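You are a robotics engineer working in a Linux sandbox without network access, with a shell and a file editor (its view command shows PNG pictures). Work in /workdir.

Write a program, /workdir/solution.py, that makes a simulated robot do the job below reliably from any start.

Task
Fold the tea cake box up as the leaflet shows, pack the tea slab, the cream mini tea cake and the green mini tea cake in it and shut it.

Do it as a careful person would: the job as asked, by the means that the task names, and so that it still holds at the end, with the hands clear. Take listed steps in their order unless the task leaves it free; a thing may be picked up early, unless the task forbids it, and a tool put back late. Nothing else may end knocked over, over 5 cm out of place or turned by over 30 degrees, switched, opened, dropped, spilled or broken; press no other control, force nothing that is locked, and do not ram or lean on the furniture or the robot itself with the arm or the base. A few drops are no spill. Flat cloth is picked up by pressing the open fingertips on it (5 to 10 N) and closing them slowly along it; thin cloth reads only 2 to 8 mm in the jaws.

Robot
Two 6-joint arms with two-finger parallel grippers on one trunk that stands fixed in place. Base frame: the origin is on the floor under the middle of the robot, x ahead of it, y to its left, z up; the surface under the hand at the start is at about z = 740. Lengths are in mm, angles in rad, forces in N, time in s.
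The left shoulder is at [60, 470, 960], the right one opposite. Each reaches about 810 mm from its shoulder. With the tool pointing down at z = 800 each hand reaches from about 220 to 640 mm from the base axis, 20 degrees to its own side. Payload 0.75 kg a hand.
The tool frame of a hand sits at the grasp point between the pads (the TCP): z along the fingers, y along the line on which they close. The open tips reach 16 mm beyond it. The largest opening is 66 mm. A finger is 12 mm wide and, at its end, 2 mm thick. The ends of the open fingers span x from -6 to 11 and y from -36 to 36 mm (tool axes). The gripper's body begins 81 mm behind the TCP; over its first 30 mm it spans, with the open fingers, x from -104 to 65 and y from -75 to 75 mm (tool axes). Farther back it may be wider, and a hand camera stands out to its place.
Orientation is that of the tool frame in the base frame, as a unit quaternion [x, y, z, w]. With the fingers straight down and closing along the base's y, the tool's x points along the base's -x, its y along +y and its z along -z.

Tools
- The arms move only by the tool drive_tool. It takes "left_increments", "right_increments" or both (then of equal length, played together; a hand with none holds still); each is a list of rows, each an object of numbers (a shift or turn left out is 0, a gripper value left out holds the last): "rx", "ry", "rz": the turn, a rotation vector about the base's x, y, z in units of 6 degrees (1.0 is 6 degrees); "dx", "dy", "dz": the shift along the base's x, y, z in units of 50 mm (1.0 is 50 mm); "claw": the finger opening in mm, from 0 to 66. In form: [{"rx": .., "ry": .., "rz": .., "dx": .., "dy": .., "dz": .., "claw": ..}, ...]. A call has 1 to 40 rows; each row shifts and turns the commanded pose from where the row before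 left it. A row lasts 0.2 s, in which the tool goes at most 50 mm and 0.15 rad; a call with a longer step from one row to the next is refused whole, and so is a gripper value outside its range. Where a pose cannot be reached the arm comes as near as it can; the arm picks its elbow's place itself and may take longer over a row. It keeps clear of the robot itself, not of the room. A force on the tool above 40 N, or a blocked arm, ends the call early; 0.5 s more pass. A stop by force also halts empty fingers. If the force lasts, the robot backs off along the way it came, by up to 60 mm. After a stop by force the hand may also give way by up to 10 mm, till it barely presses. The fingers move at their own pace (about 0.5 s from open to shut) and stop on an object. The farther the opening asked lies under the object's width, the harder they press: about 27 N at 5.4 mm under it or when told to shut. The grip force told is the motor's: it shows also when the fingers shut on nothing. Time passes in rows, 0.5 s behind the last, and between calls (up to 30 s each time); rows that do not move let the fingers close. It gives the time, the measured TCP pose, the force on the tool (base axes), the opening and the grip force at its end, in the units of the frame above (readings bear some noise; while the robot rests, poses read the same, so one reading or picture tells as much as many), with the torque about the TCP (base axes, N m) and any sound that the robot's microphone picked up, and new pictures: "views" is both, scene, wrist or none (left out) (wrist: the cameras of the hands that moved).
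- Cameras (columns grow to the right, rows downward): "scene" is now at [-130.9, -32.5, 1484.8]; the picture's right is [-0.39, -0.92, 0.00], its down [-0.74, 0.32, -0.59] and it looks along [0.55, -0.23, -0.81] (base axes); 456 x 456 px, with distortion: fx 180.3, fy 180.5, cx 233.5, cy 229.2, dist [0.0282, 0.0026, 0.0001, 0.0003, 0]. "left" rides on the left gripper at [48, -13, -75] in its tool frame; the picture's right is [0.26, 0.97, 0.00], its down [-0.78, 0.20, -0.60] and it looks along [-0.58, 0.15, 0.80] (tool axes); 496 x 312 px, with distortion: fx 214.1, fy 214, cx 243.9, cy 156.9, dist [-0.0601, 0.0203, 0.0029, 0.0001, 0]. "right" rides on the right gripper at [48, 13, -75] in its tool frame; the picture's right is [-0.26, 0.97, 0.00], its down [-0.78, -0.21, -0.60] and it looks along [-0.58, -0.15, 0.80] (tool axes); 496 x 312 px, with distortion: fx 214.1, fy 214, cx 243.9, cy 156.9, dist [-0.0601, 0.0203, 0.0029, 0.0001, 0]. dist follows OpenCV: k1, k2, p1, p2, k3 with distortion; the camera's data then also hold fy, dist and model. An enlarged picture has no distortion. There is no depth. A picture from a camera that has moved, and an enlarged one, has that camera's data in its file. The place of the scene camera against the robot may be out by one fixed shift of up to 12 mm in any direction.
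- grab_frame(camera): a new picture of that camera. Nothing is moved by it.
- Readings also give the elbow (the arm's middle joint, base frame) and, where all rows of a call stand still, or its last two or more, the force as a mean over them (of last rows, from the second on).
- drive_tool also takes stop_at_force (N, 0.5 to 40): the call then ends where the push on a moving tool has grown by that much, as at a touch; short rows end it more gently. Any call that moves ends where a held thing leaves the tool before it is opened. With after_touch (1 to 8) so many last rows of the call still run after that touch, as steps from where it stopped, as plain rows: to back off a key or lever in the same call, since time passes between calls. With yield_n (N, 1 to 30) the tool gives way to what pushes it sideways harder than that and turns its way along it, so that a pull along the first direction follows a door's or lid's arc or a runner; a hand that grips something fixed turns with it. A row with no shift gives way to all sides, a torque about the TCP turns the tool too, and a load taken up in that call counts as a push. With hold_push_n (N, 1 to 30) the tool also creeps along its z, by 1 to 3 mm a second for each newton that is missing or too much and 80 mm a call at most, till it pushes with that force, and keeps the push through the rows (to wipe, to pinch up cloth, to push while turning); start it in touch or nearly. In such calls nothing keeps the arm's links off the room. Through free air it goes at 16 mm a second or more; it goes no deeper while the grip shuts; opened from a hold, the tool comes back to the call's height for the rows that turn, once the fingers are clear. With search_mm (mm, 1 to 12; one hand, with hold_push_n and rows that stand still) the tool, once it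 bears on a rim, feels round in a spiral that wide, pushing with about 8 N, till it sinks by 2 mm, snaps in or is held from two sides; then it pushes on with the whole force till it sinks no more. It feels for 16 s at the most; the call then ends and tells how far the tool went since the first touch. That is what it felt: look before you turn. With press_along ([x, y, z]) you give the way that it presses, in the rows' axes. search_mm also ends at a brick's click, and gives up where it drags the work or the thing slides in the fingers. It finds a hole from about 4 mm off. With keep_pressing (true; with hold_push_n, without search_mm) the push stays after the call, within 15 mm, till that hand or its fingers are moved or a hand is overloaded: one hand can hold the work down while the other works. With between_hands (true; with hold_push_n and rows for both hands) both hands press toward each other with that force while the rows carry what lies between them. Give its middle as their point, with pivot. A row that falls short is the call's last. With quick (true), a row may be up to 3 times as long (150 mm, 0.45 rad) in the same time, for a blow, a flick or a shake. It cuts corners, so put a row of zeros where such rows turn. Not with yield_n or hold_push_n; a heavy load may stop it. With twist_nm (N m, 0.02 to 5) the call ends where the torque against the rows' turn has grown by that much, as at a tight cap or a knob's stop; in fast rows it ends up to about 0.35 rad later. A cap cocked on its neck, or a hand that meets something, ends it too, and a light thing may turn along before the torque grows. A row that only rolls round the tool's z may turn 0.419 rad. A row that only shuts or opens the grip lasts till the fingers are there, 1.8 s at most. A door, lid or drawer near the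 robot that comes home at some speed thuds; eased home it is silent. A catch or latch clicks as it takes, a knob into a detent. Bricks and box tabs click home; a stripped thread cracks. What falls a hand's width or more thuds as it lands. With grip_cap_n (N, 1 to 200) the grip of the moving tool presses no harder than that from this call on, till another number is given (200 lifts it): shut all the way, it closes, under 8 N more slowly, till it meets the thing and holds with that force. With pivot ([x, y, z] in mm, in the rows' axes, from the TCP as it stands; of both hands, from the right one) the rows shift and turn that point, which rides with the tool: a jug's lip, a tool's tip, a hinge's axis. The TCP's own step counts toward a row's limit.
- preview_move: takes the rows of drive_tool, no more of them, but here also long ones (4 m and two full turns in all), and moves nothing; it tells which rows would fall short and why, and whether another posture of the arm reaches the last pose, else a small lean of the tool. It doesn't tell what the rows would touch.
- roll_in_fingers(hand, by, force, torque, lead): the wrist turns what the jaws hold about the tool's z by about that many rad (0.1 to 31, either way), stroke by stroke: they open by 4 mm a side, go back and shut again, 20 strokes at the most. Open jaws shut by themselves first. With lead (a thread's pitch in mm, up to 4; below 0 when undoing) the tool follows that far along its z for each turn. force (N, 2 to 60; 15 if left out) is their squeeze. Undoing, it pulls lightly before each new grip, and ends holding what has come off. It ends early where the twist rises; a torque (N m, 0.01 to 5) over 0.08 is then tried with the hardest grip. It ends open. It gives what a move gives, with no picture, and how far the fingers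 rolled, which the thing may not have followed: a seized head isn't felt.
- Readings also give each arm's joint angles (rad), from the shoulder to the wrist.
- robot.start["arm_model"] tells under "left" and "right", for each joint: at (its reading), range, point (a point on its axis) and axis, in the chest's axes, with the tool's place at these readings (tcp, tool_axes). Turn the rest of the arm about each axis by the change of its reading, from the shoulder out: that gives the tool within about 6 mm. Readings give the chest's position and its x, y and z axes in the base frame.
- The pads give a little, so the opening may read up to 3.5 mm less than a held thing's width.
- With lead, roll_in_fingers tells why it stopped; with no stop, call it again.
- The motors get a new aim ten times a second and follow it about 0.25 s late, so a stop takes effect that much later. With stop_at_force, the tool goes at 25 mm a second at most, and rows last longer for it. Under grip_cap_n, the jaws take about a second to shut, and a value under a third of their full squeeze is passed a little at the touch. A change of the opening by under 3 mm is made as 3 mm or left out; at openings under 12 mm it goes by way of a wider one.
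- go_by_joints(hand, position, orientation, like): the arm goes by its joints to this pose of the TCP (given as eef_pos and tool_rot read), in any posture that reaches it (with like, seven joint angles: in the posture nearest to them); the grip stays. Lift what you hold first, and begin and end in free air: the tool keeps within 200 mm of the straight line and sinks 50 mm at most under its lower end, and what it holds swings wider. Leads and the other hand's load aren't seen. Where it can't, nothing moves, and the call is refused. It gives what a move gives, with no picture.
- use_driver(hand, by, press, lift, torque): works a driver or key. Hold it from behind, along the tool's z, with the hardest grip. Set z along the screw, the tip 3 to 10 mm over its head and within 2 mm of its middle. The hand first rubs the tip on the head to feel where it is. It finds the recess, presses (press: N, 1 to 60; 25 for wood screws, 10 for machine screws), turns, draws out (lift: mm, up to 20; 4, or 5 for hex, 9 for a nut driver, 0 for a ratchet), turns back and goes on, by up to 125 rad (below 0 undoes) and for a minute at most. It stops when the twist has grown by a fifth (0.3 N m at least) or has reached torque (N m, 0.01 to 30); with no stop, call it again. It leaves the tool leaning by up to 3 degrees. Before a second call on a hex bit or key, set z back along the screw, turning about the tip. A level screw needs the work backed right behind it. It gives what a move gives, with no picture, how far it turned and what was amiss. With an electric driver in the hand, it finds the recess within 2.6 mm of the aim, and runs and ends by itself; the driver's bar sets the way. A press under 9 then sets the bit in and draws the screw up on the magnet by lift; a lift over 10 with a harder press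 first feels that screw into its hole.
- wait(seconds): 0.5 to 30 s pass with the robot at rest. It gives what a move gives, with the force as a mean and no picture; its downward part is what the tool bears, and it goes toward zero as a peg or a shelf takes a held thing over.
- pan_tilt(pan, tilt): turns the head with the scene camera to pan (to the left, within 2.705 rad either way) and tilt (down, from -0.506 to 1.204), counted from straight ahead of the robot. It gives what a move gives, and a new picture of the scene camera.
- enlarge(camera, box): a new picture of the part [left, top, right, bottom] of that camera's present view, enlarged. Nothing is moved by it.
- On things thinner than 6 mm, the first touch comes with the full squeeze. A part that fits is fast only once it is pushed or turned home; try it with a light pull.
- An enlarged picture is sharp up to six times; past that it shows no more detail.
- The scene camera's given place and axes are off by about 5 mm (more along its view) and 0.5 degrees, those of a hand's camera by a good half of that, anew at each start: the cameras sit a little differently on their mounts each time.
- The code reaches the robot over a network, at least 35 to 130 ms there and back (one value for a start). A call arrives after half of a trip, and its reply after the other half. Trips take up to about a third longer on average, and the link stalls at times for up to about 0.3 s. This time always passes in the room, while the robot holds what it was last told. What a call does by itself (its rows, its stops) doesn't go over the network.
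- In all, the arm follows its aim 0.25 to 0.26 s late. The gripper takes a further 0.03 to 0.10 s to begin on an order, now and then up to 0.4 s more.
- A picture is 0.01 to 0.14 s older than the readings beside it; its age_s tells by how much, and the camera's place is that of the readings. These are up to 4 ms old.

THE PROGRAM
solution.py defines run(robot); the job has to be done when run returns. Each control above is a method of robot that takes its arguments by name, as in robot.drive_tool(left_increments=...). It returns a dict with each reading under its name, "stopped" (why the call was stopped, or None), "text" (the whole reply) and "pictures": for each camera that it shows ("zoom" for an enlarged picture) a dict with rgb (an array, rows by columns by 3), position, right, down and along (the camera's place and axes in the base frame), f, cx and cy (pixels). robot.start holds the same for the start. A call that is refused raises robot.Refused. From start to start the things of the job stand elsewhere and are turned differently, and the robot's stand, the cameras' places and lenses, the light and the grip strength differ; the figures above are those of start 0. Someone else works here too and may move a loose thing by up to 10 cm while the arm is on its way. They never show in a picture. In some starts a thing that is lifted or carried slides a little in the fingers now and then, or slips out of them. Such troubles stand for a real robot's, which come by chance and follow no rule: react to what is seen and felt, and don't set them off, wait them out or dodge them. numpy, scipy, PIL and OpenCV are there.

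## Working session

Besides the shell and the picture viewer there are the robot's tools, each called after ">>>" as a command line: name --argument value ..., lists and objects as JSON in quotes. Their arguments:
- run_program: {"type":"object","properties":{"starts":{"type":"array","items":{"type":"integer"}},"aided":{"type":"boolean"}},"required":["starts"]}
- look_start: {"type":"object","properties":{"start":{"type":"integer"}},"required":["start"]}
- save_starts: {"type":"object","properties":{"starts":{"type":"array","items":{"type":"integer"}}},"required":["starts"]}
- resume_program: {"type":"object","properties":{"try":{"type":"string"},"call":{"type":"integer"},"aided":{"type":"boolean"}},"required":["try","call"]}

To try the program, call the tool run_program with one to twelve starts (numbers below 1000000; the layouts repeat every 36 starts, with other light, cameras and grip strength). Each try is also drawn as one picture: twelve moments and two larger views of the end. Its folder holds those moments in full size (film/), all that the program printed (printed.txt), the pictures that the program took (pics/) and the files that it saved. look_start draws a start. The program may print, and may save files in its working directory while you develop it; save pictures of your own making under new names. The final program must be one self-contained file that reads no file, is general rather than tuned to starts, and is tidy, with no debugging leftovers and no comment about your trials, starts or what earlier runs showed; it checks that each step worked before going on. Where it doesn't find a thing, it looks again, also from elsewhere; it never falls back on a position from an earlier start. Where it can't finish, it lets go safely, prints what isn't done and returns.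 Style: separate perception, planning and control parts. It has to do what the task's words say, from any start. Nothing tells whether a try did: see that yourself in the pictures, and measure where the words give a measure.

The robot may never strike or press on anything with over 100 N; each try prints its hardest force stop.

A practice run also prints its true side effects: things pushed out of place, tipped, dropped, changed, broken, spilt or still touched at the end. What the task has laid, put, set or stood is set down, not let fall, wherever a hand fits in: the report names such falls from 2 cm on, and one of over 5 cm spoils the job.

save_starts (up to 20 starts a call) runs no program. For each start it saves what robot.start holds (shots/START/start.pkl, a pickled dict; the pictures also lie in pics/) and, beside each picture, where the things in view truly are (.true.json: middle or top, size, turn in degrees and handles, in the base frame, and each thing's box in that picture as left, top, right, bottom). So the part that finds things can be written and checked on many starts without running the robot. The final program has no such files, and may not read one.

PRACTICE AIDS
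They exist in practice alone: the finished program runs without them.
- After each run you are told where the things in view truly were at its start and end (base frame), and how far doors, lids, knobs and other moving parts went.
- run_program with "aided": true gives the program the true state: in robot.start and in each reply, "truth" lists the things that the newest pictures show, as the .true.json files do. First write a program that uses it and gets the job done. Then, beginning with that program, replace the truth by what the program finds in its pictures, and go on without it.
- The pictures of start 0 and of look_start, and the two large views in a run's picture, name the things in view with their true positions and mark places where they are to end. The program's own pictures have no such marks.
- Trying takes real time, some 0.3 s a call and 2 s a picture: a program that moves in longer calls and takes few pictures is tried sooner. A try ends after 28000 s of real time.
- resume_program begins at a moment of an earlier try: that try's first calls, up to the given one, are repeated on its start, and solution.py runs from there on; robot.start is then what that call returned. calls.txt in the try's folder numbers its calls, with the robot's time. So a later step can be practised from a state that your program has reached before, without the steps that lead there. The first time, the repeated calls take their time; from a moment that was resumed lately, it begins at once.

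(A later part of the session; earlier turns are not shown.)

View /tmp/a.png

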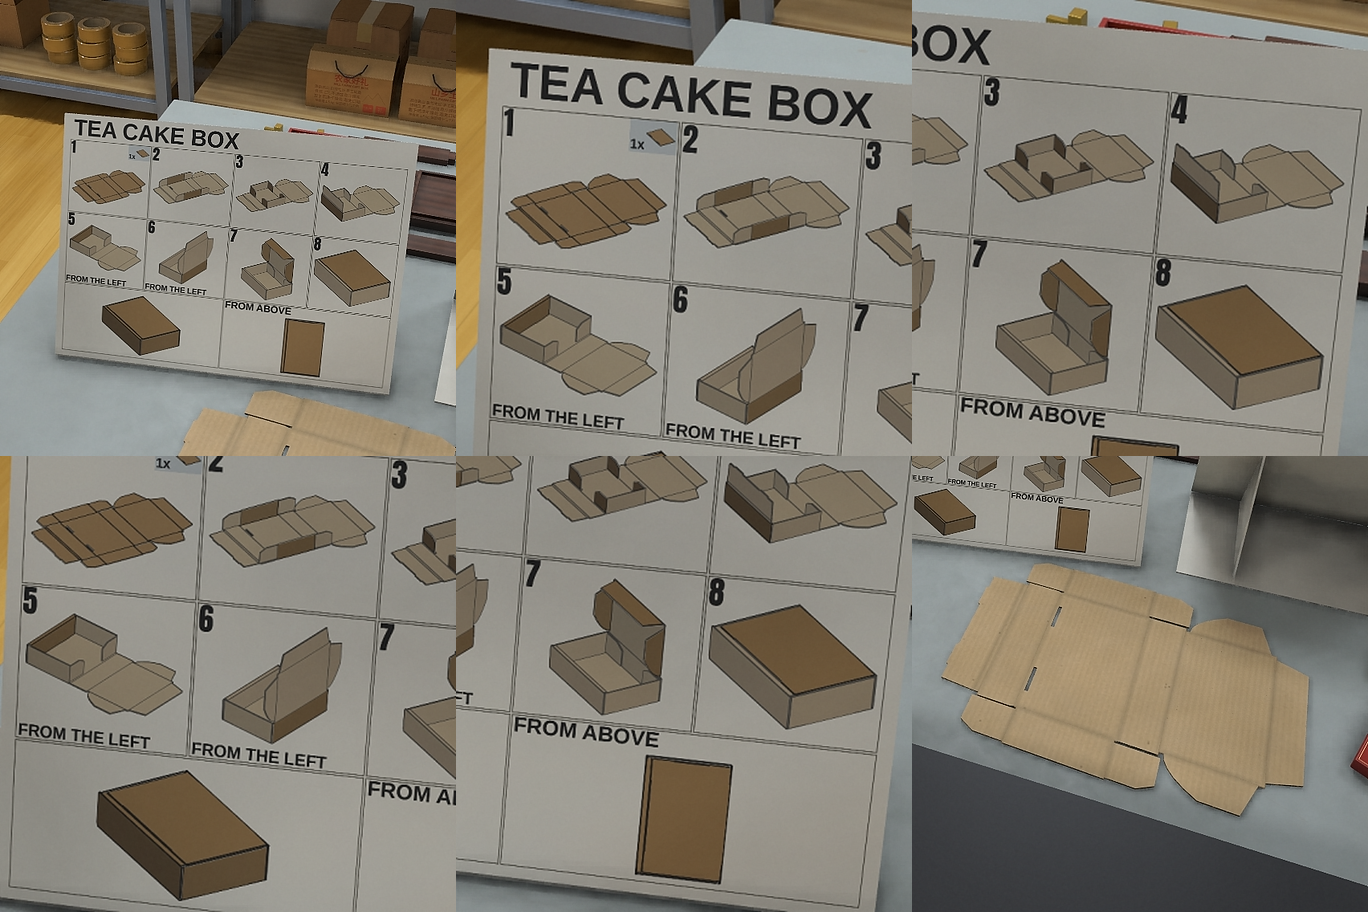

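View /workdir/runs/002_start5/film.png

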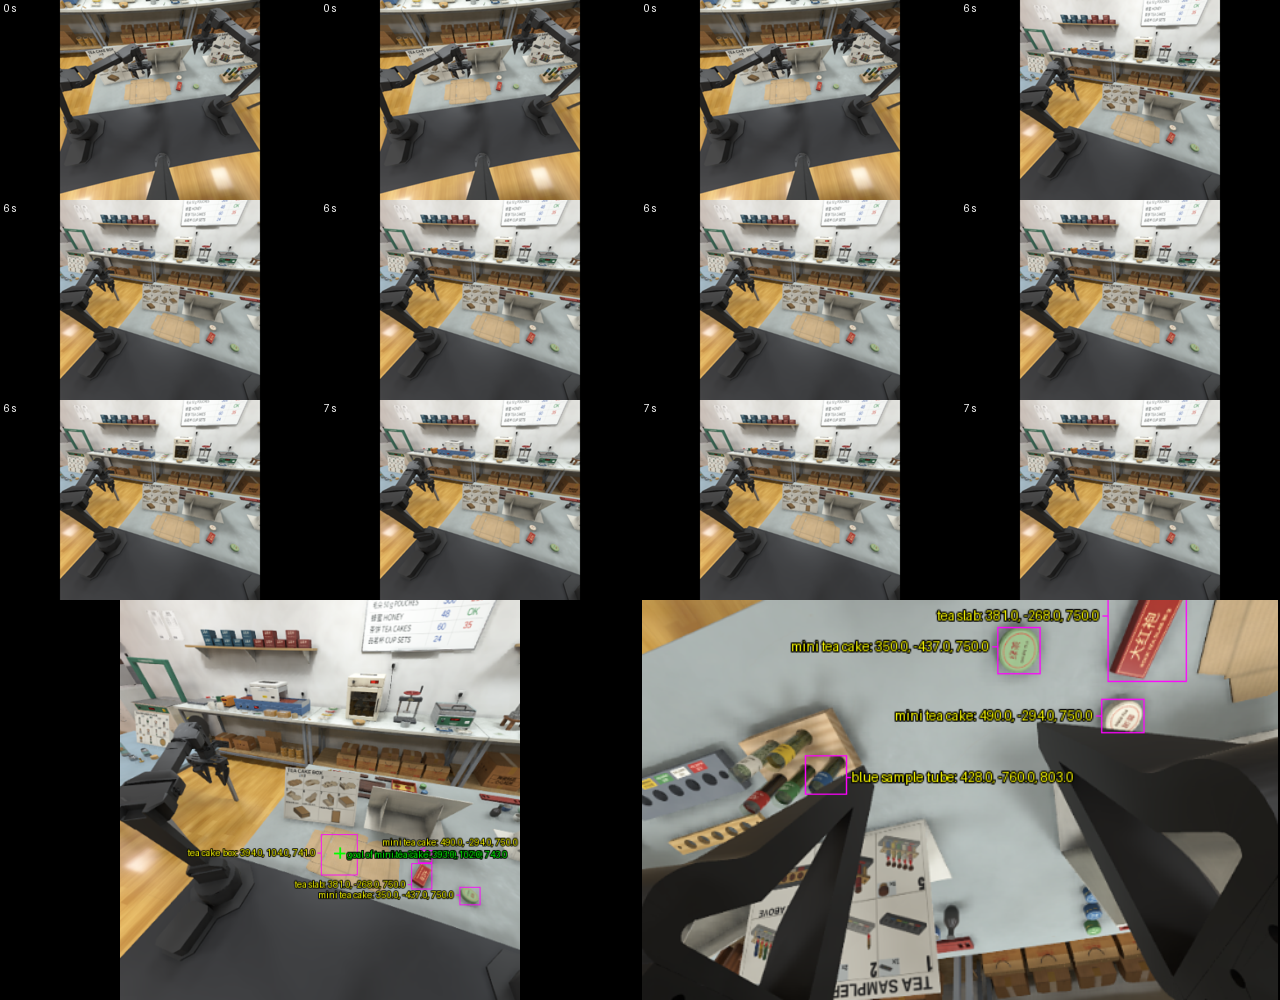

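```bash
cd /workdir; mkdir -p dev; cat > dev/base.py <<'EOF'
import numpy as np, cv2, json
from scipy.spatial.transform import Rotation as Rot

def save(name, pic):
    cv2.imwrite(name + '.png', cv2.cvtColor(pic['rgb'], cv2.COLOR_RGB2BGR))
    json.dump({k: (v.tolist() if hasattr(v, 'tolist') else v) for k, v in pic.items() if k != 'rgb'}, open(name + '.json', 'w'))

def proj(pic, P):
    d = np.array(P) - pic['position']
    x, y, z = d @ pic['right'], d @ pic['down'], d @ pic['along']
    return pic['cx'] + pic['f'] * x / z, pic['cy'] + pic['f'] * y / z

DOWN = Rot.from_quat([0, 1, 0, 0])
class A:
    def __init__(s, robot):
        s.robot = robot
        s.r = robot.start
        s.p = {h: np.array(s.r[h + '_eef_pos'], float) for h in ('left', 'right')}
        s.R = {h: Rot.from_quat(s.r[h + '_tool_rot']) for h in ('left', 'right')}
    def go(s, h, p, R=None, step=30, claw=None, **kw):
        R = R or s.R[h]
        d = np.array(p, float) - s.p[h]
        w = (R * s.R[h].inv()).as_rotvec()
        n = int(max(np.linalg.norm(d) / step, np.linalg.norm(w) / 0.12)) + 1
        row = dict(dx=d[0]/50/n, dy=d[1]/50/n, dz=d[2]/50/n, rx=np.degrees(w[0])/6/n, ry=np.degrees(w[1])/6/n, rz=np.degrees(w[2])/6/n)
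        if claw is not None: row['claw'] = claw
        while n > 0:
            s.r = s.robot.drive_tool(**{h + '_increments': [row] * min(n, 40)}, **kw)
            n -= 40
        s.p[h] = np.array(p, float); s.R[h] = R
        print(h, np.round(p), '->', s.r[h + '_eef_pos'], np.round(np.degrees((Rot.from_quat(s.r[h + '_tool_rot']) * R.inv()).as_rotvec()), 1), s.r[h + '_force'], s.r['stopped'])
        return s.r
EOF
cat dev/base.py > solution.py; cat >> solution.py <<'EOF'

def run(robot):
    a = A(robot)
    a.go('right', [330, -520, 1100])
    # leaflet close up
    R = Rot.from_euler('y', -30, degrees=True) * DOWN
    a.go('left', [430, 300, 1000], R)
    pic = robot.grab_frame(camera='left')['pictures']['left']; save('l0', pic)
    k = 0
    for z in (925, 860):
        for y in (430, 330, 230, 130):
            u, v = proj(pic, (690, y, z))
            try:
                r = robot.enlarge(camera='left', box=[int(u - 48), int(v - 30), int(u + 48), int(v + 30)])
                save(f'lz{k}', r['pictures']['zoom'])
            except robot.Refused as e: print(e)
            k += 1
    R = Rot.from_euler('y', 35, degrees=True) * DOWN
    a.go('left', [440, 60, 1020], R)
    pic = robot.grab_frame(camera='left')['pictures']['left']; save('l1', pic)
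    r = robot.enlarge(camera='left', box=[0, 0, 496, 312]); save('l1z', r['pictures']['zoom'])
    a.go('left', [440, 200, 900], DOWN, claw=0)
    a.go('left', [440, 200, 900], DOWN, claw=0)
    pic = robot.grab_frame(camera='left')['pictures']['left']; save('l2', pic)
    pic = robot.pan_tilt(pan=0.3, tilt=0.8)['pictures']['scene']
    for i, (yaw, claw) in enumerate([(0, 0), (0, 66), (90, 66), (90, 0), (-90, 0)]):
        a.go('left', [350, 150, 900], Rot.from_euler('z', yaw, degrees=True) * Rot.from_euler('y', -45 if yaw == 0 else 0, degrees=True) * DOWN, claw=claw)
        robot.wait(seconds=1)
        u, v = proj(pic, (320, 150, 960))
        r = robot.enlarge(camera='scene', box=[int(u - 45), int(v - 45), int(u + 45), int(v + 45)]); save(f'g{i}', r['pictures']['zoom'])
EOF
```

```text
(no output)
```

>>> run_program --starts '[5]' --aided true

```text
start 5: the program ran to its end; ended at 34 s after 33 calls; force stops 0; side effects: none; picture: runs/003_start5/film.png
truly, at the start (base frame, mm): tea cake box middle [394.0, 104.0, 741.0], turned 177.0 degrees; tea slab middle [381.0, -268.0, 750.0], turned 155.0 degrees; tea cake box inside top [393.0, 102.0, 743.0], turned 177.0 degrees; mini tea cake middle [490.0, -294.0, 750.0], turned -36.0 degrees; mini tea cake middle [350.0, -437.0, 750.0], turned 154.0 degrees; tea cake box back wall middle [389.0, 12.0, 741.0], turned to -0.0 degrees (shut 90.0, open 0.0); tea cake box right back ear middle [268.0, 19.0, 741.0], turned to 0.0 degrees (shut 90.0, open 0.0); tea cake box right side middle [272.0, 110.0, 741.0], turned to 0.0 degrees (shut 90.0, open 0.0); tea cake box lid middle [385.0, -74.0, 741.0], turned to -0.0 degrees (shut 90.0, open 0.0); tea cake box right lid wing middle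 [274.0, -71.0, 741.0], turned to 0.0 degrees (shut 90.0, open 0.0); tea cake box front wall middle [398.0, 196.0, 741.0], turned to -0.0 degrees (shut 90.0, open 0.0); tea cake box right front ear middle [277.0, 202.0, 741.0], turned to -0.0 degrees (shut 90.0, open 0.0); tea cake box left back ear middle [510.0, 7.0, 741.0], turned to 0.0 degrees (shut 90.0, open 0.0); tea cake box left side middle [515.0, 98.0, 741.0], turned to 0.0 degrees (shut 90.0, open 0.0); tea cake box wall top middle [400.0, 224.0, 741.0], turned to -0.0 degrees (shut 90.0, open 0.0); tea cake box left lid wing middle [495.0, -83.0, 741.0], turned to 0.0 degrees (shut 90.0, open 0.0)
truly, at the end (base frame, mm): tea cake box middle [394.0, 104.0, 741.0], turned 177.0 degrees; tea slab middle [381.0, -268.0, 750.0], turned 155.0 degrees; tea cake box inside top [393.0, 102.0, 743.0], turned 177.0 degrees; mini tea cake middle [490.0, -294.0, 750.0], turned -36.0 degrees; mini tea cake middle [350.0, -437.0, 750.0], turned 154.0 degrees; tea cake box wall top middle [400.0, 224.0, 741.0], turned to -0.0 degrees (shut 90.0, open 0.0); tea cake box front wall middle [398.0, 196.0, 741.0], turned to -0.0 degrees (shut 90.0, open 0.0); tea cake box right front ear middle [277.0, 202.0, 741.0], turned to -0.0 degrees (shut 90.0, open 0.0); tea cake box inner wall middle [401.0, 252.0, 741.0], turned to -0.0 degrees (shut 90.0, open 0.0); tea cake box right side middle [272.0, 110.0, 741.0], turned to 0.0 degrees (shut 90.0, open 0.0); tea cake box left front ear middle [520.0, 190.0, 741.0], turned to -0.0 degrees (shut 90.0, open 0.0); tea cake box back wall middle [389.0, 12.0, 741.0], turned to -0.0 degrees (shut 90.0, open 0.0); tea cake box left side middle [515.0, 98.0, 741.0], turned to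 0.0 degrees (shut 90.0, open 0.0); tea cake box right back ear middle [268.0, 19.0, 741.0], turned to 0.0 degrees (shut 90.0, open 0.0); leaflet middle [643.0, 285.0, 873.0], turned -82.0 degrees; tea cake box left back ear middle [510.0, 7.0, 741.0], turned to 0.0 degrees (shut 90.0, open 0.0)
truly, parts that move: tea cake box back wall turns from 90 (shut) to 0 (open) degrees: -0 at the start, -0 to -0 on the way, -0 at the end; tea cake box right back ear turns from 90 (shut) to 0 (open) degrees: 0 at the start, 0 to 0 on the way, 0 at the end; tea cake box right side turns from 90 (shut) to 0 (open) degrees: 0 at the start, 0 to 0 on the way, 0 at the end; tea cake box lid turns from 90 (shut) to 0 (open) degrees: -0 at the start, -0 to -0 on the way, -0 at the end; tea cake box right lid wing turns from 90 (shut) to 0 (open) degrees: 0 at the start, 0 to 0 on the way, 0 at the end; tea cake box front wall turns from 90 (shut) to 0 (open) degrees: -0 at the start, -0 to -0 on the way, -0 at the end; tea cake box right front ear turns from 90 (shut) to 0 (open) degrees: -0 at the start, -0 to -0 on the way, -0 at the end; tea cake box left back ear turns from 90 (shut) to 0 (open) degrees: 0 at the start, 0 to 0 on the way, 0 at the end
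right [ 330 -520 1100] -> [331.7, -519.6, 1102.4] [ 0.7 -0.1 -0.1] [4.6, -0.4, 3.4] None
left [ 430  300 1000] -> [429.8, 298.7, 1001.4] [-0.7  0.7 -0.4] [4.0, -3.3, 1.1] None
left [ 440   60 1020] -> [440.1, 129.2, 1011.0] [ -0.  -17.8   0.6] [1.4, 0.1, -0.8] None
left [440 200 900] -> [434.3, 264.5, 895.2] [ -0.7 -17.5  -0.8] [5.3, -3.3, -0.7] None
left [440 200 900] -> [434.1, 265.1, 894.9] [ -0.7 -17.7  -0.9] [5.5, -3.8, -1.2] None
left [350 150 900] -> [348.1, 217.8, 903.1] [ -0.7 -18.3  -0.9] [1.2, -1.2, 2.3] None
left [350 150 900] -> [348.1, 218.6, 902.7] [ -0.7 -18.8  -1. ] [1.3, -2.7, 2.4] None
left [350 150 900] -> [343.3, 220.6, 899.4] [20.2 -0.7 -1.1] [-4.5, 5.0, -0.6] None
left [350 150 900] -> [343.0, 219.2, 899.6] [20.  -0.5 -0.9] [-1.5, 2.9, -1.1] None
left [350 150 900] -> [340.2, 219.6, 898.7] [-18.1   2.4  -0.2] [-4.2, 2.4, -0.2] None
```

```bash
cd /workdir/runs/003_start5; ls; cat > /workdir/dev/m.py <<'EOF'
#!/usr/bin/env python3
import sys, cv2, numpy as np
# m.py cols scale files...
cols=int(sys.argv[1]); sc=float(sys.argv[2]); fs=sys.argv[3:]
ims=[]
for f in fs:
    im=cv2.imread(f)
    if im is None: continue
    if sc!=1: im=cv2.resize(im,None,fx=sc,fy=sc,interpolation=cv2.INTER_CUBIC if sc>1 else cv2.INTER_AREA)
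    cv2.putText(im,'/'.join(f.split('/')[-1:])[:-4],(3,12),0,0.45,(0,255,255),1,cv2.LINE_AA)
    ims.append(im)
h=max(i.shape[0] for i in ims); w=max(i.shape[1] for i in ims)
rows=(len(ims)+cols-1)//cols
out=np.zeros((rows*h,cols*w,3),np.uint8)
for k,i in enumerate(ims): out[k//cols*h:k//cols*h+i.shape[0],k%cols*w:k%cols*w+i.shape[1]]=i
cv2.imwrite('/tmp/a.png',out); print(out.shape)
EOF
chmod +x /workdir/dev/m.py; /workdir/dev/m.py 3 1 l0.png lz?.png l1.png l1z.png l2.png; cp /tmp/a.png /tmp/b.png;  /workdir/dev/m.py 3 1 g?.png
```

```text
calls.txt
film
film.png
g0.json
g0.png
g1.json
g1.png
g2.json
g2.png
g3.json
g3.png
g4.json
g4.png
l0.json
l0.png
l1.json
l1.png
l1z.json
l1z.png
l2.json
l2.png
lz0.json
lz0.png
lz1.json
lz1.png
lz2.json
lz2.png
lz3.json
lz3.png
lz4.json
lz4.png
lz5.json
lz5.png
lz6.json
lz6.png
lz7.json
lz7.png
pics
printed.txt
solution.py
(1248, 1488, 3)
(912, 1368, 3)
```

View /tmp/b.png

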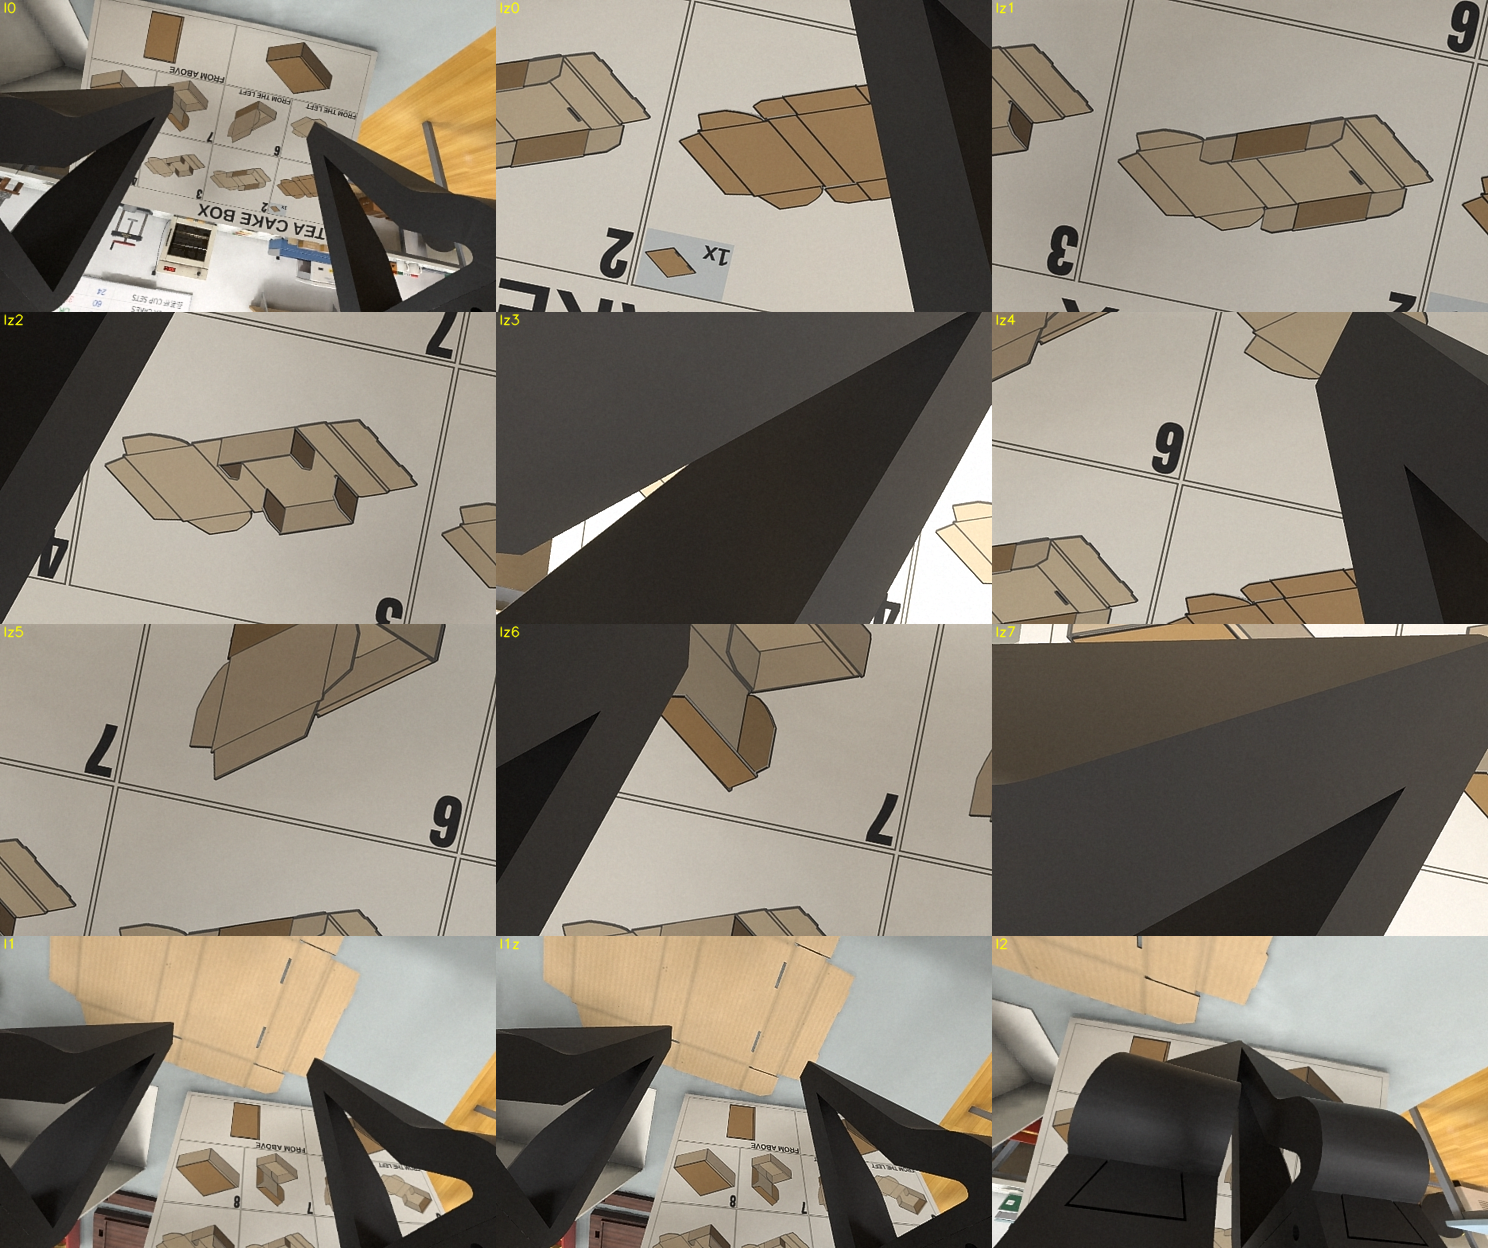

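View /tmp/a.png

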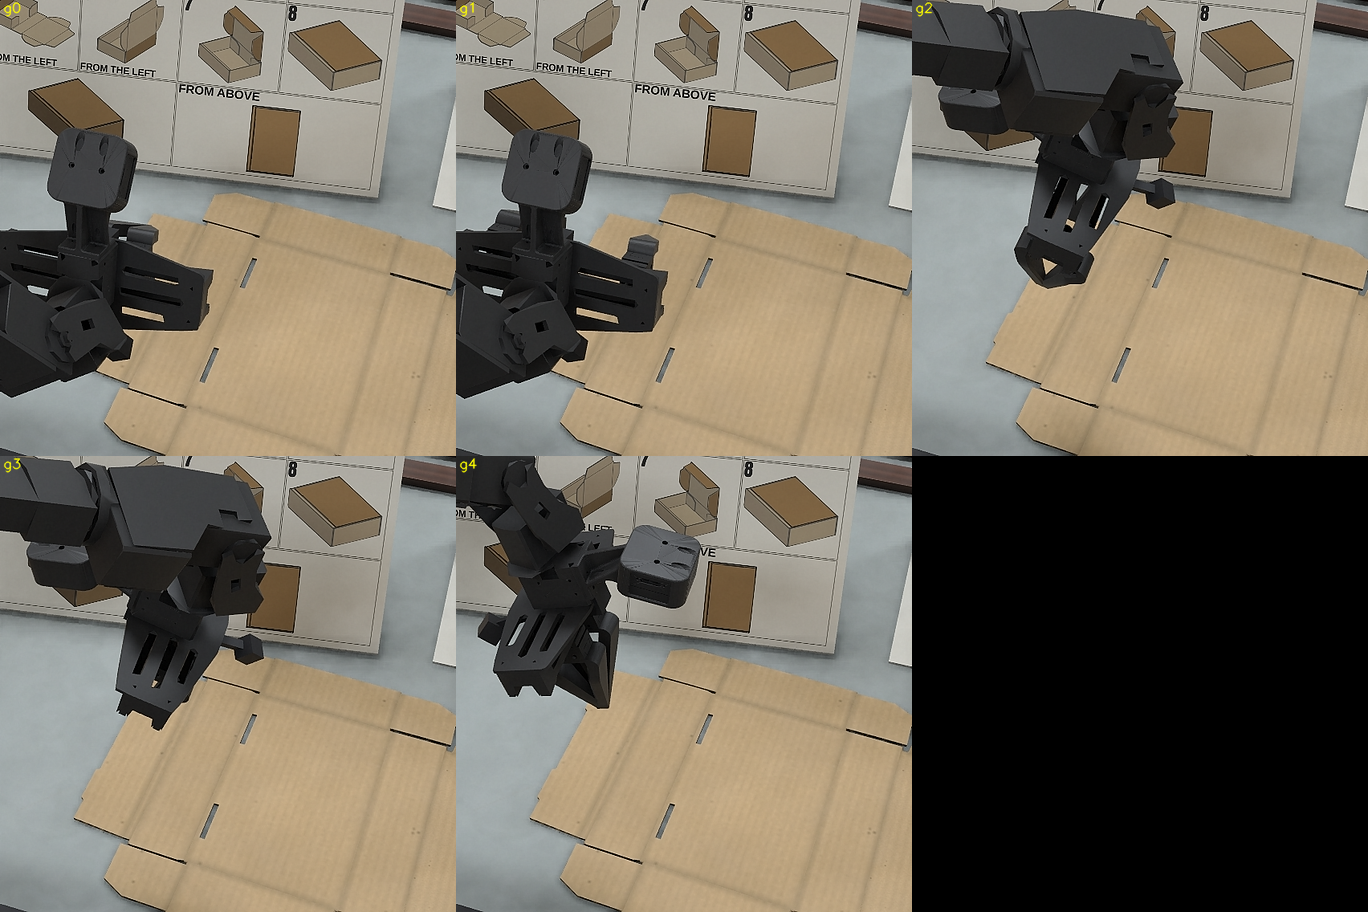

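```bash
cd /workdir; python3 - <<'EOF'
s=open('dev/base.py').read()
s=s.replace("        s.p[h] = np.array(p, float); s.R[h] = R\n","        s.p[h] = np.array(p, float); s.R[h] = R\n        if np.linalg.norm(s.p[h] - s.r[h + '_eef_pos']) > 20 or (Rot.from_quat(s.r[h + '_tool_rot']) * R.inv()).magnitude() > 0.1:\n            print(s.r['text'][:300]); s.p[h] = np.array(s.r[h + '_eef_pos']); s.R[h] = Rot.from_quat(s.r[h + '_tool_rot'])\n")
open('dev/base.py','w').write(s)
EOF
cat dev/base.py > solution.py; cat >> solution.py <<'EOF'
import pickle, time
def E(*a):
    R = DOWN
    for ax, d in a: R = Rot.from_euler(ax, d, degrees=True) * R
    return R
def run(robot):
    a = A(robot)
    log = []
    a.go('right', [330, -520, 1050])
    a.go('left', [330, 560, 1050])
    pic = robot.pan_tilt(pan=0.15, tilt=0.95)['pictures']['scene']; save('s0', pic)
    k = 0
    for x, y in [(394, 50), (394, 200), (394, -100), (300, 200), (490, 200), (290, -60), (490, -60)]:
        u, v = proj(pic, (x, y, 740))
        w = 65 if k == 0 else 30
        r = robot.enlarge(camera='scene', box=[int(u - w), int(v - w), int(u + w), int(v + w)]); save(f'z{k}', r['pictures']['zoom'])
        k += 1
    k = 0
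    for h, poses in (('left', [([330, 150, 900], E()), ([330, 150, 800], E()), ([400, 200, 850], E(('z', -90))), ([400, 200, 850], E(('z', -45))), ([400, 120, 800], E(('z', -90), ('x', -35))),
                               ([300, 150, 800], E(('y', -30))), ([480, 150, 800], E(('y', 20))), ([400, 150, 800], E(('x', -35))), ([330, 150, 900], E()), ([330, 560, 1050], E())]),
                     ('right', [([330, 0, 900], E()), ([330, 50, 800], E()), ([400, -20, 850], E(('z', 90))), ([400, 0, 850], E(('z', 45))), ([400, 100, 800], E(('z', 90), ('x', 35))),
                               ([300, 50, 800], E(('y', -30))), ([480, 50, 800], E(('y', 10), ('x', 20))), ([400, 100, 800], E(('x', 35))), ([330, 0, 900], E()), ([330, -520, 1050], E())])):
        for p, R in poses:
            r = a.go(h, p, R, views='wrist')
            save(f'w{k:02d}', r['pictures'][h]); k += 1
            log.append({kk: v for kk, v in r.items() if kk != 'pictures'})
    pickle.dump(log, open('log.pkl', 'wb'))
EOF
```

```text
(no output)
```

>>> run_program --starts '[5]' --aided true

```text
start 5: the program ran to its end; ended at 59 s after 30 calls; force stops 0; side effects: none; picture: runs/004_start5/film.png
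truly, at the start (base frame, mm): tea cake box middle [394.0, 104.0, 741.0], turned 177.0 degrees; tea slab middle [381.0, -268.0, 750.0], turned 155.0 degrees; tea cake box inside top [393.0, 102.0, 743.0], turned 177.0 degrees; mini tea cake middle [490.0, -294.0, 750.0], turned -36.0 degrees; mini tea cake middle [350.0, -437.0, 750.0], turned 154.0 degrees; tea cake box back wall middle [389.0, 12.0, 741.0], turned to -0.0 degrees (shut 90.0, open 0.0); tea cake box right back ear middle [268.0, 19.0, 741.0], turned to 0.0 degrees (shut 90.0, open 0.0); tea cake box right side middle [272.0, 110.0, 741.0], turned to 0.0 degrees (shut 90.0, open 0.0); tea cake box lid middle [385.0, -74.0, 741.0], turned to -0.0 degrees (shut 90.0, open 0.0); tea cake box right lid wing middle [274.0, -71.0, 741.0], turned to 0.0 degrees (shut 90.0, open 0.0); tea cake box front wall middle [398.0, 196.0, 741.0], turned to -0.0 degrees (shut 90.0, open 0.0); tea cake box right front ear middle [277.0, 202.0, 741.0], turned to -0.0 degrees (shut 90.0, open 0.0); tea cake box left back ear middle [510.0, 7.0, 741.0], turned to 0.0 degrees (shut 90.0, open 0.0); tea cake box left side middle [515.0, 98.0, 741.0], turned to 0.0 degrees (shut 90.0, open 0.0); tea cake box wall top middle [400.0, 224.0, 741.0], turned to -0.0 degrees (shut 90.0, open 0.0); tea cake box left lid wing middle [495.0, -83.0, 741.0], turned to 0.0 degrees (shut 90.0, open 0.0)
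truly, at the end (base frame, mm): tea cake box middle [394.0, 104.0, 741.0], turned 177.0 degrees; tea slab middle [381.0, -268.0, 750.0], turned 155.0 degrees; tea cake box inside top [393.0, 102.0, 743.0], turned 177.0 degrees; mini tea cake middle [490.0, -294.0, 750.0], turned -36.0 degrees; mini tea cake middle [350.0, -437.0, 750.0], turned 154.0 degrees; blue sample tube middle [428.0, -760.0, 803.0], turned -90.0 degrees; filling block middle [400.0, -820.0, 754.0], turned -90.0 degrees; tea cake box inner wall middle [401.0, 252.0, 741.0], turned to -0.0 degrees (shut 90.0, open 0.0)
truly, parts that move: tea cake box back wall turns from 90 (shut) to 0 (open) degrees: -0 at the start, -0 to -0 on the way, -0 at the end; tea cake box right back ear turns from 90 (shut) to 0 (open) degrees: 0 at the start, 0 to 0 on the way, 0 at the end; tea cake box right side turns from 90 (shut) to 0 (open) degrees: 0 at the start, 0 to 0 on the way, 0 at the end; tea cake box lid turns from 90 (shut) to 0 (open) degrees: -0 at the start, -0 to -0 on the way, -0 at the end; tea cake box right lid wing turns from 90 (shut) to 0 (open) degrees: 0 at the start, 0 to 0 on the way, 0 at the end; tea cake box front wall turns from 90 (shut) to 0 (open) degrees: -0 at the start, -0 to -0 on the way, -0 at the end; tea cake box right front ear turns from 90 (shut) to 0 (open) degrees: -0 at the start, -0 to -0 on the way, -0 at the end; tea cake box left back ear turns from 90 (shut) to 0 (open) degrees: 0 at the start, 0 to 0 on the way, 0 at the end
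right [ 330 -520 1050] -> [330.1, -517.4, 1051.7] [ 0.7  0.1 -0.1] [4.6, -0.3, 3.0] None
left [ 330  560 1050] -> [326.3, 555.7, 1052.9] [-1.6  0.3  0. ] [-4.7, -1.8, -3.0] None
left [330 150 900] -> [325.5, 156.2, 903.3] [-0.1  0.3  0. ] [-4.0, 4.6, 0.3] None
left [330 150 800] -> [330.9, 150.0, 809.5] [-0.9 -0.3  0.1] [1.7, -1.1, 1.9] None
left [400 200 850] -> [392.3, 203.3, 844.1] [1.  3.4 0.3] [-0.8, -0.3, -2.9] None
left [400 200 850] -> [397.9, 200.4, 848.3] [-0.1  1.8 -0.4] [4.7, -3.8, -1.5] None
left [400 120 800] -> [395.3, 122.4, 803.4] [ 0.2  2.  -0.9] [-3.6, 1.8, 2.0] None
time: 22.7
left_eef_pos: [351.7, 138.8, 799.3]
left_tool_rot: [0.378, 0.882, -0.132, 0.249]
left_force: [4.0, -3.4, -4.0]
left_torque: [0.01, 0.06, 0.0]
left_opening: 66.0
left_gripper_force: 0.1
left_joint angles: [0.836, 0.38, 0.0, 2.169, 0.93, 0.037, -0.897]
left_elbow: [172.0, 346.0, 1216.0]
lef
left [300 150 800] -> [351.7, 138.8, 799.3] [ -3.5  -1.4 -47.1] [4.0, -3.4, -4.0] None
left [480 150 800] -> [476.9, 147.0, 800.9] [ 1.3  0.  -0.7] [-9.9, 7.3, 0.7] None
left [400 150 800] -> [396.0, 146.6, 798.0] [1.6 0.5 0.2] [6.1, -3.8, -3.0] None
left [330 150 900] -> [328.3, 150.7, 895.8] [1.9 0.7 0.1] [-0.6, 2.1, -4.1] None
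left [ 330  560 1050] -> [329.0, 550.9, 1055.9] [0.2 0.2 0.2] [-3.9, -1.1, -2.9] None
right [330   0 900] -> [326.1, -4.7, 896.5] [-0.9 -0.2  0.1] [-3.3, -9.0, -1.0] None
right [330  50 800] -> [327.4, 42.7, 795.5] [-1.  -0.1 -0.2] [-6.8, -11.3, 2.3] None
right [400 -20 850] -> [396.0, -23.0, 833.8] [-0.8  1.8 -0.2] [6.8, 10.1, -1.3] None
right [400   0 850] -> [398.8, -5.1, 846.7] [-0.2  0.5  0.2] [-8.1, -11.5, -0.5] None
right [400 100 800] -> [393.1, 96.1, 792.3] [-0.8  1.1  0.2] [-6.8, -7.6, 1.9] None
right [300  50 800] -> [301.0, 43.6, 796.0] [-1.4 -0.5  0.3] [-1.9, -9.0, 2.6] None
time: 51.7
left_eef_pos: [330.3, 551.4, 1057.8]
left_tool_rot: [-0.002, 1.0, 0.002, 0.0]
left_force: [-1.7, 0.0, -0.5]
left_torque: [0.06, 0.0, 0.02]
left_opening: 66.0
left_gripper_force: 0.1
left_joint angles: [-0.291, -0.255, 0.0, 1.852, -0.003, 1.543, -0.288]
left_elbow: [43.0, 465.1, 1265.0]
ri
right [480  50 800] -> [442.0, 42.1, 793.1] [-5.  -8.3 -2.2] [-7.7, -7.9, 2.3] None
right [400 100 800] -> [398.0, 100.5, 784.1] [-1.1  0.4  0.1] [8.6, 11.2, -3.4] None
right [330   0 900] -> [328.5, 2.9, 888.5] [-0.7  0.8  0.8] [0.2, 0.0, -3.1] None
right [ 330 -520 1050] -> [328.5, -511.7, 1056.2] [1.8 0.3 0.7] [-4.0, 1.5, -2.9] None
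```

```bash
cd /workdir/runs/004_start5; /workdir/dev/m.py 4 0.75 w??.png
```

```text
(1170, 1488, 3)
```

View /tmp/a.png

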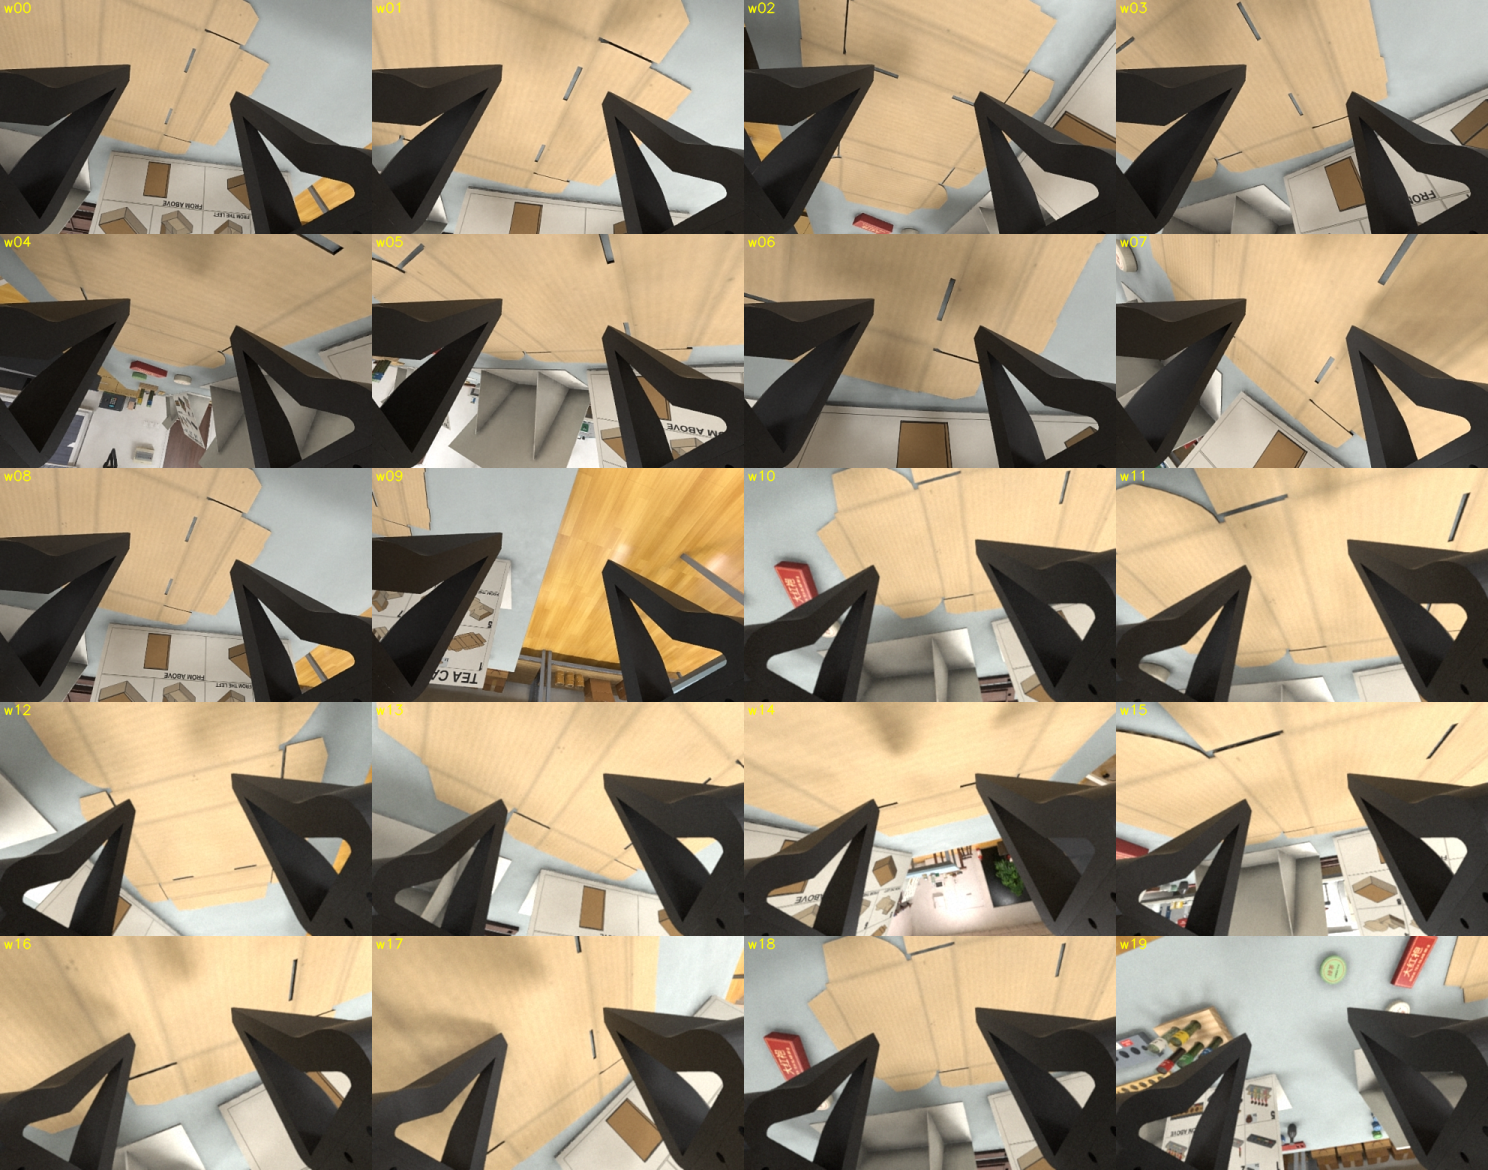

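```bash
cd /workdir; cat > dev/cam.py <<'EOF'
import numpy as np, cv2, json
def load(f):
    d=json.load(open(f+'.json'))
    for k in ('position','right','down','along','dist'):
        if k in d and d[k] is not None: d[k]=np.array(d[k],float)
    d['rgb']=cv2.cvtColor(cv2.imread(f+'.png'),cv2.COLOR_BGR2RGB)
    return d
def proj(p,P):
    d=np.asarray(P,float)-p['position']
    z=d@p['along']; x=d@p['right']/z; y=d@p['down']/z
    if p.get('dist') is not None:
        k1,k2,p1,p2,k3=p['dist']; r2=x*x+y*y; s=1+k1*r2+k2*r2*r2+k3*r2**3
        x,y=x*s+2*p1*x*y+p2*(r2+2*x*x), y*s+p1*(r2+2*y*y)+2*p2*x*y
    return np.stack([p['cx']+p['f']*x,p['cy']+p.get('fy',p['f'])*y],-1)
def ortho(p,c,yaw,ur,vr,z,s):
    u=np.arange(ur[0],ur[1],1/s); v=np.arange(vr[0],vr[1],1/s)
    V,U=np.meshgrid(v,u)
    a=np.radians(yaw)
    P=np.stack([c[0]+U*np.cos(a)-V*np.sin(a),c[1]+U*np.sin(a)+V*np.cos(a),np.full_like(U,z)],-1)
    m=proj(p,P).astype(np.float32)
    return cv2.remap(p['rgb'],m[...,0],m[...,1],cv2.INTER_CUBIC)
EOF
cd runs/004_start5; cat z1.json; python3 - <<'EOF'
import sys; sys.path.insert(0,'/workdir/dev')
from cam import *
acc=None
for k in range(7):
    p=load(f'z{k}')
    o=ortho(p,(394,104),177,(-170,170),(-200,310),742.5,3)
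    if acc is None: acc=o
    else:
        m=cv2.erode((o.sum(2)>0).astype(np.uint8),np.ones((9,9)))>0
        acc[m]=o[m]
acc=cv2.cvtColor(acc,cv2.COLOR_RGB2BGR)
for v in range(-200,310,20):
    cv2.line(acc,((v+200)*3,0),((v+200)*3,10),(0,0,255)); cv2.putText(acc,str(v),((v+200)*3-10,22),0,0.4,(0,0,255))
for u in range(-160,170,20):
    cv2.line(acc,(0,(u+170)*3),(10,(u+170)*3),(0,0,255)); cv2.putText(acc,str(u),(12,(u+170)*3+4),0,0.4,(0,0,255))
cv2.imwrite('/tmp/a.png',acc)
EOF
```

```text
{"position": [-126.1, 12.1, 1483.8], "right": [0.1475, -0.9891, 0.0], "down": [-0.8039, -0.1199, -0.5826], "along": [0.5762, 0.0859, -0.8128], "f": 1527.1, "cx": 413.8, "cy": 244.5, "age_s": 0.025}
```

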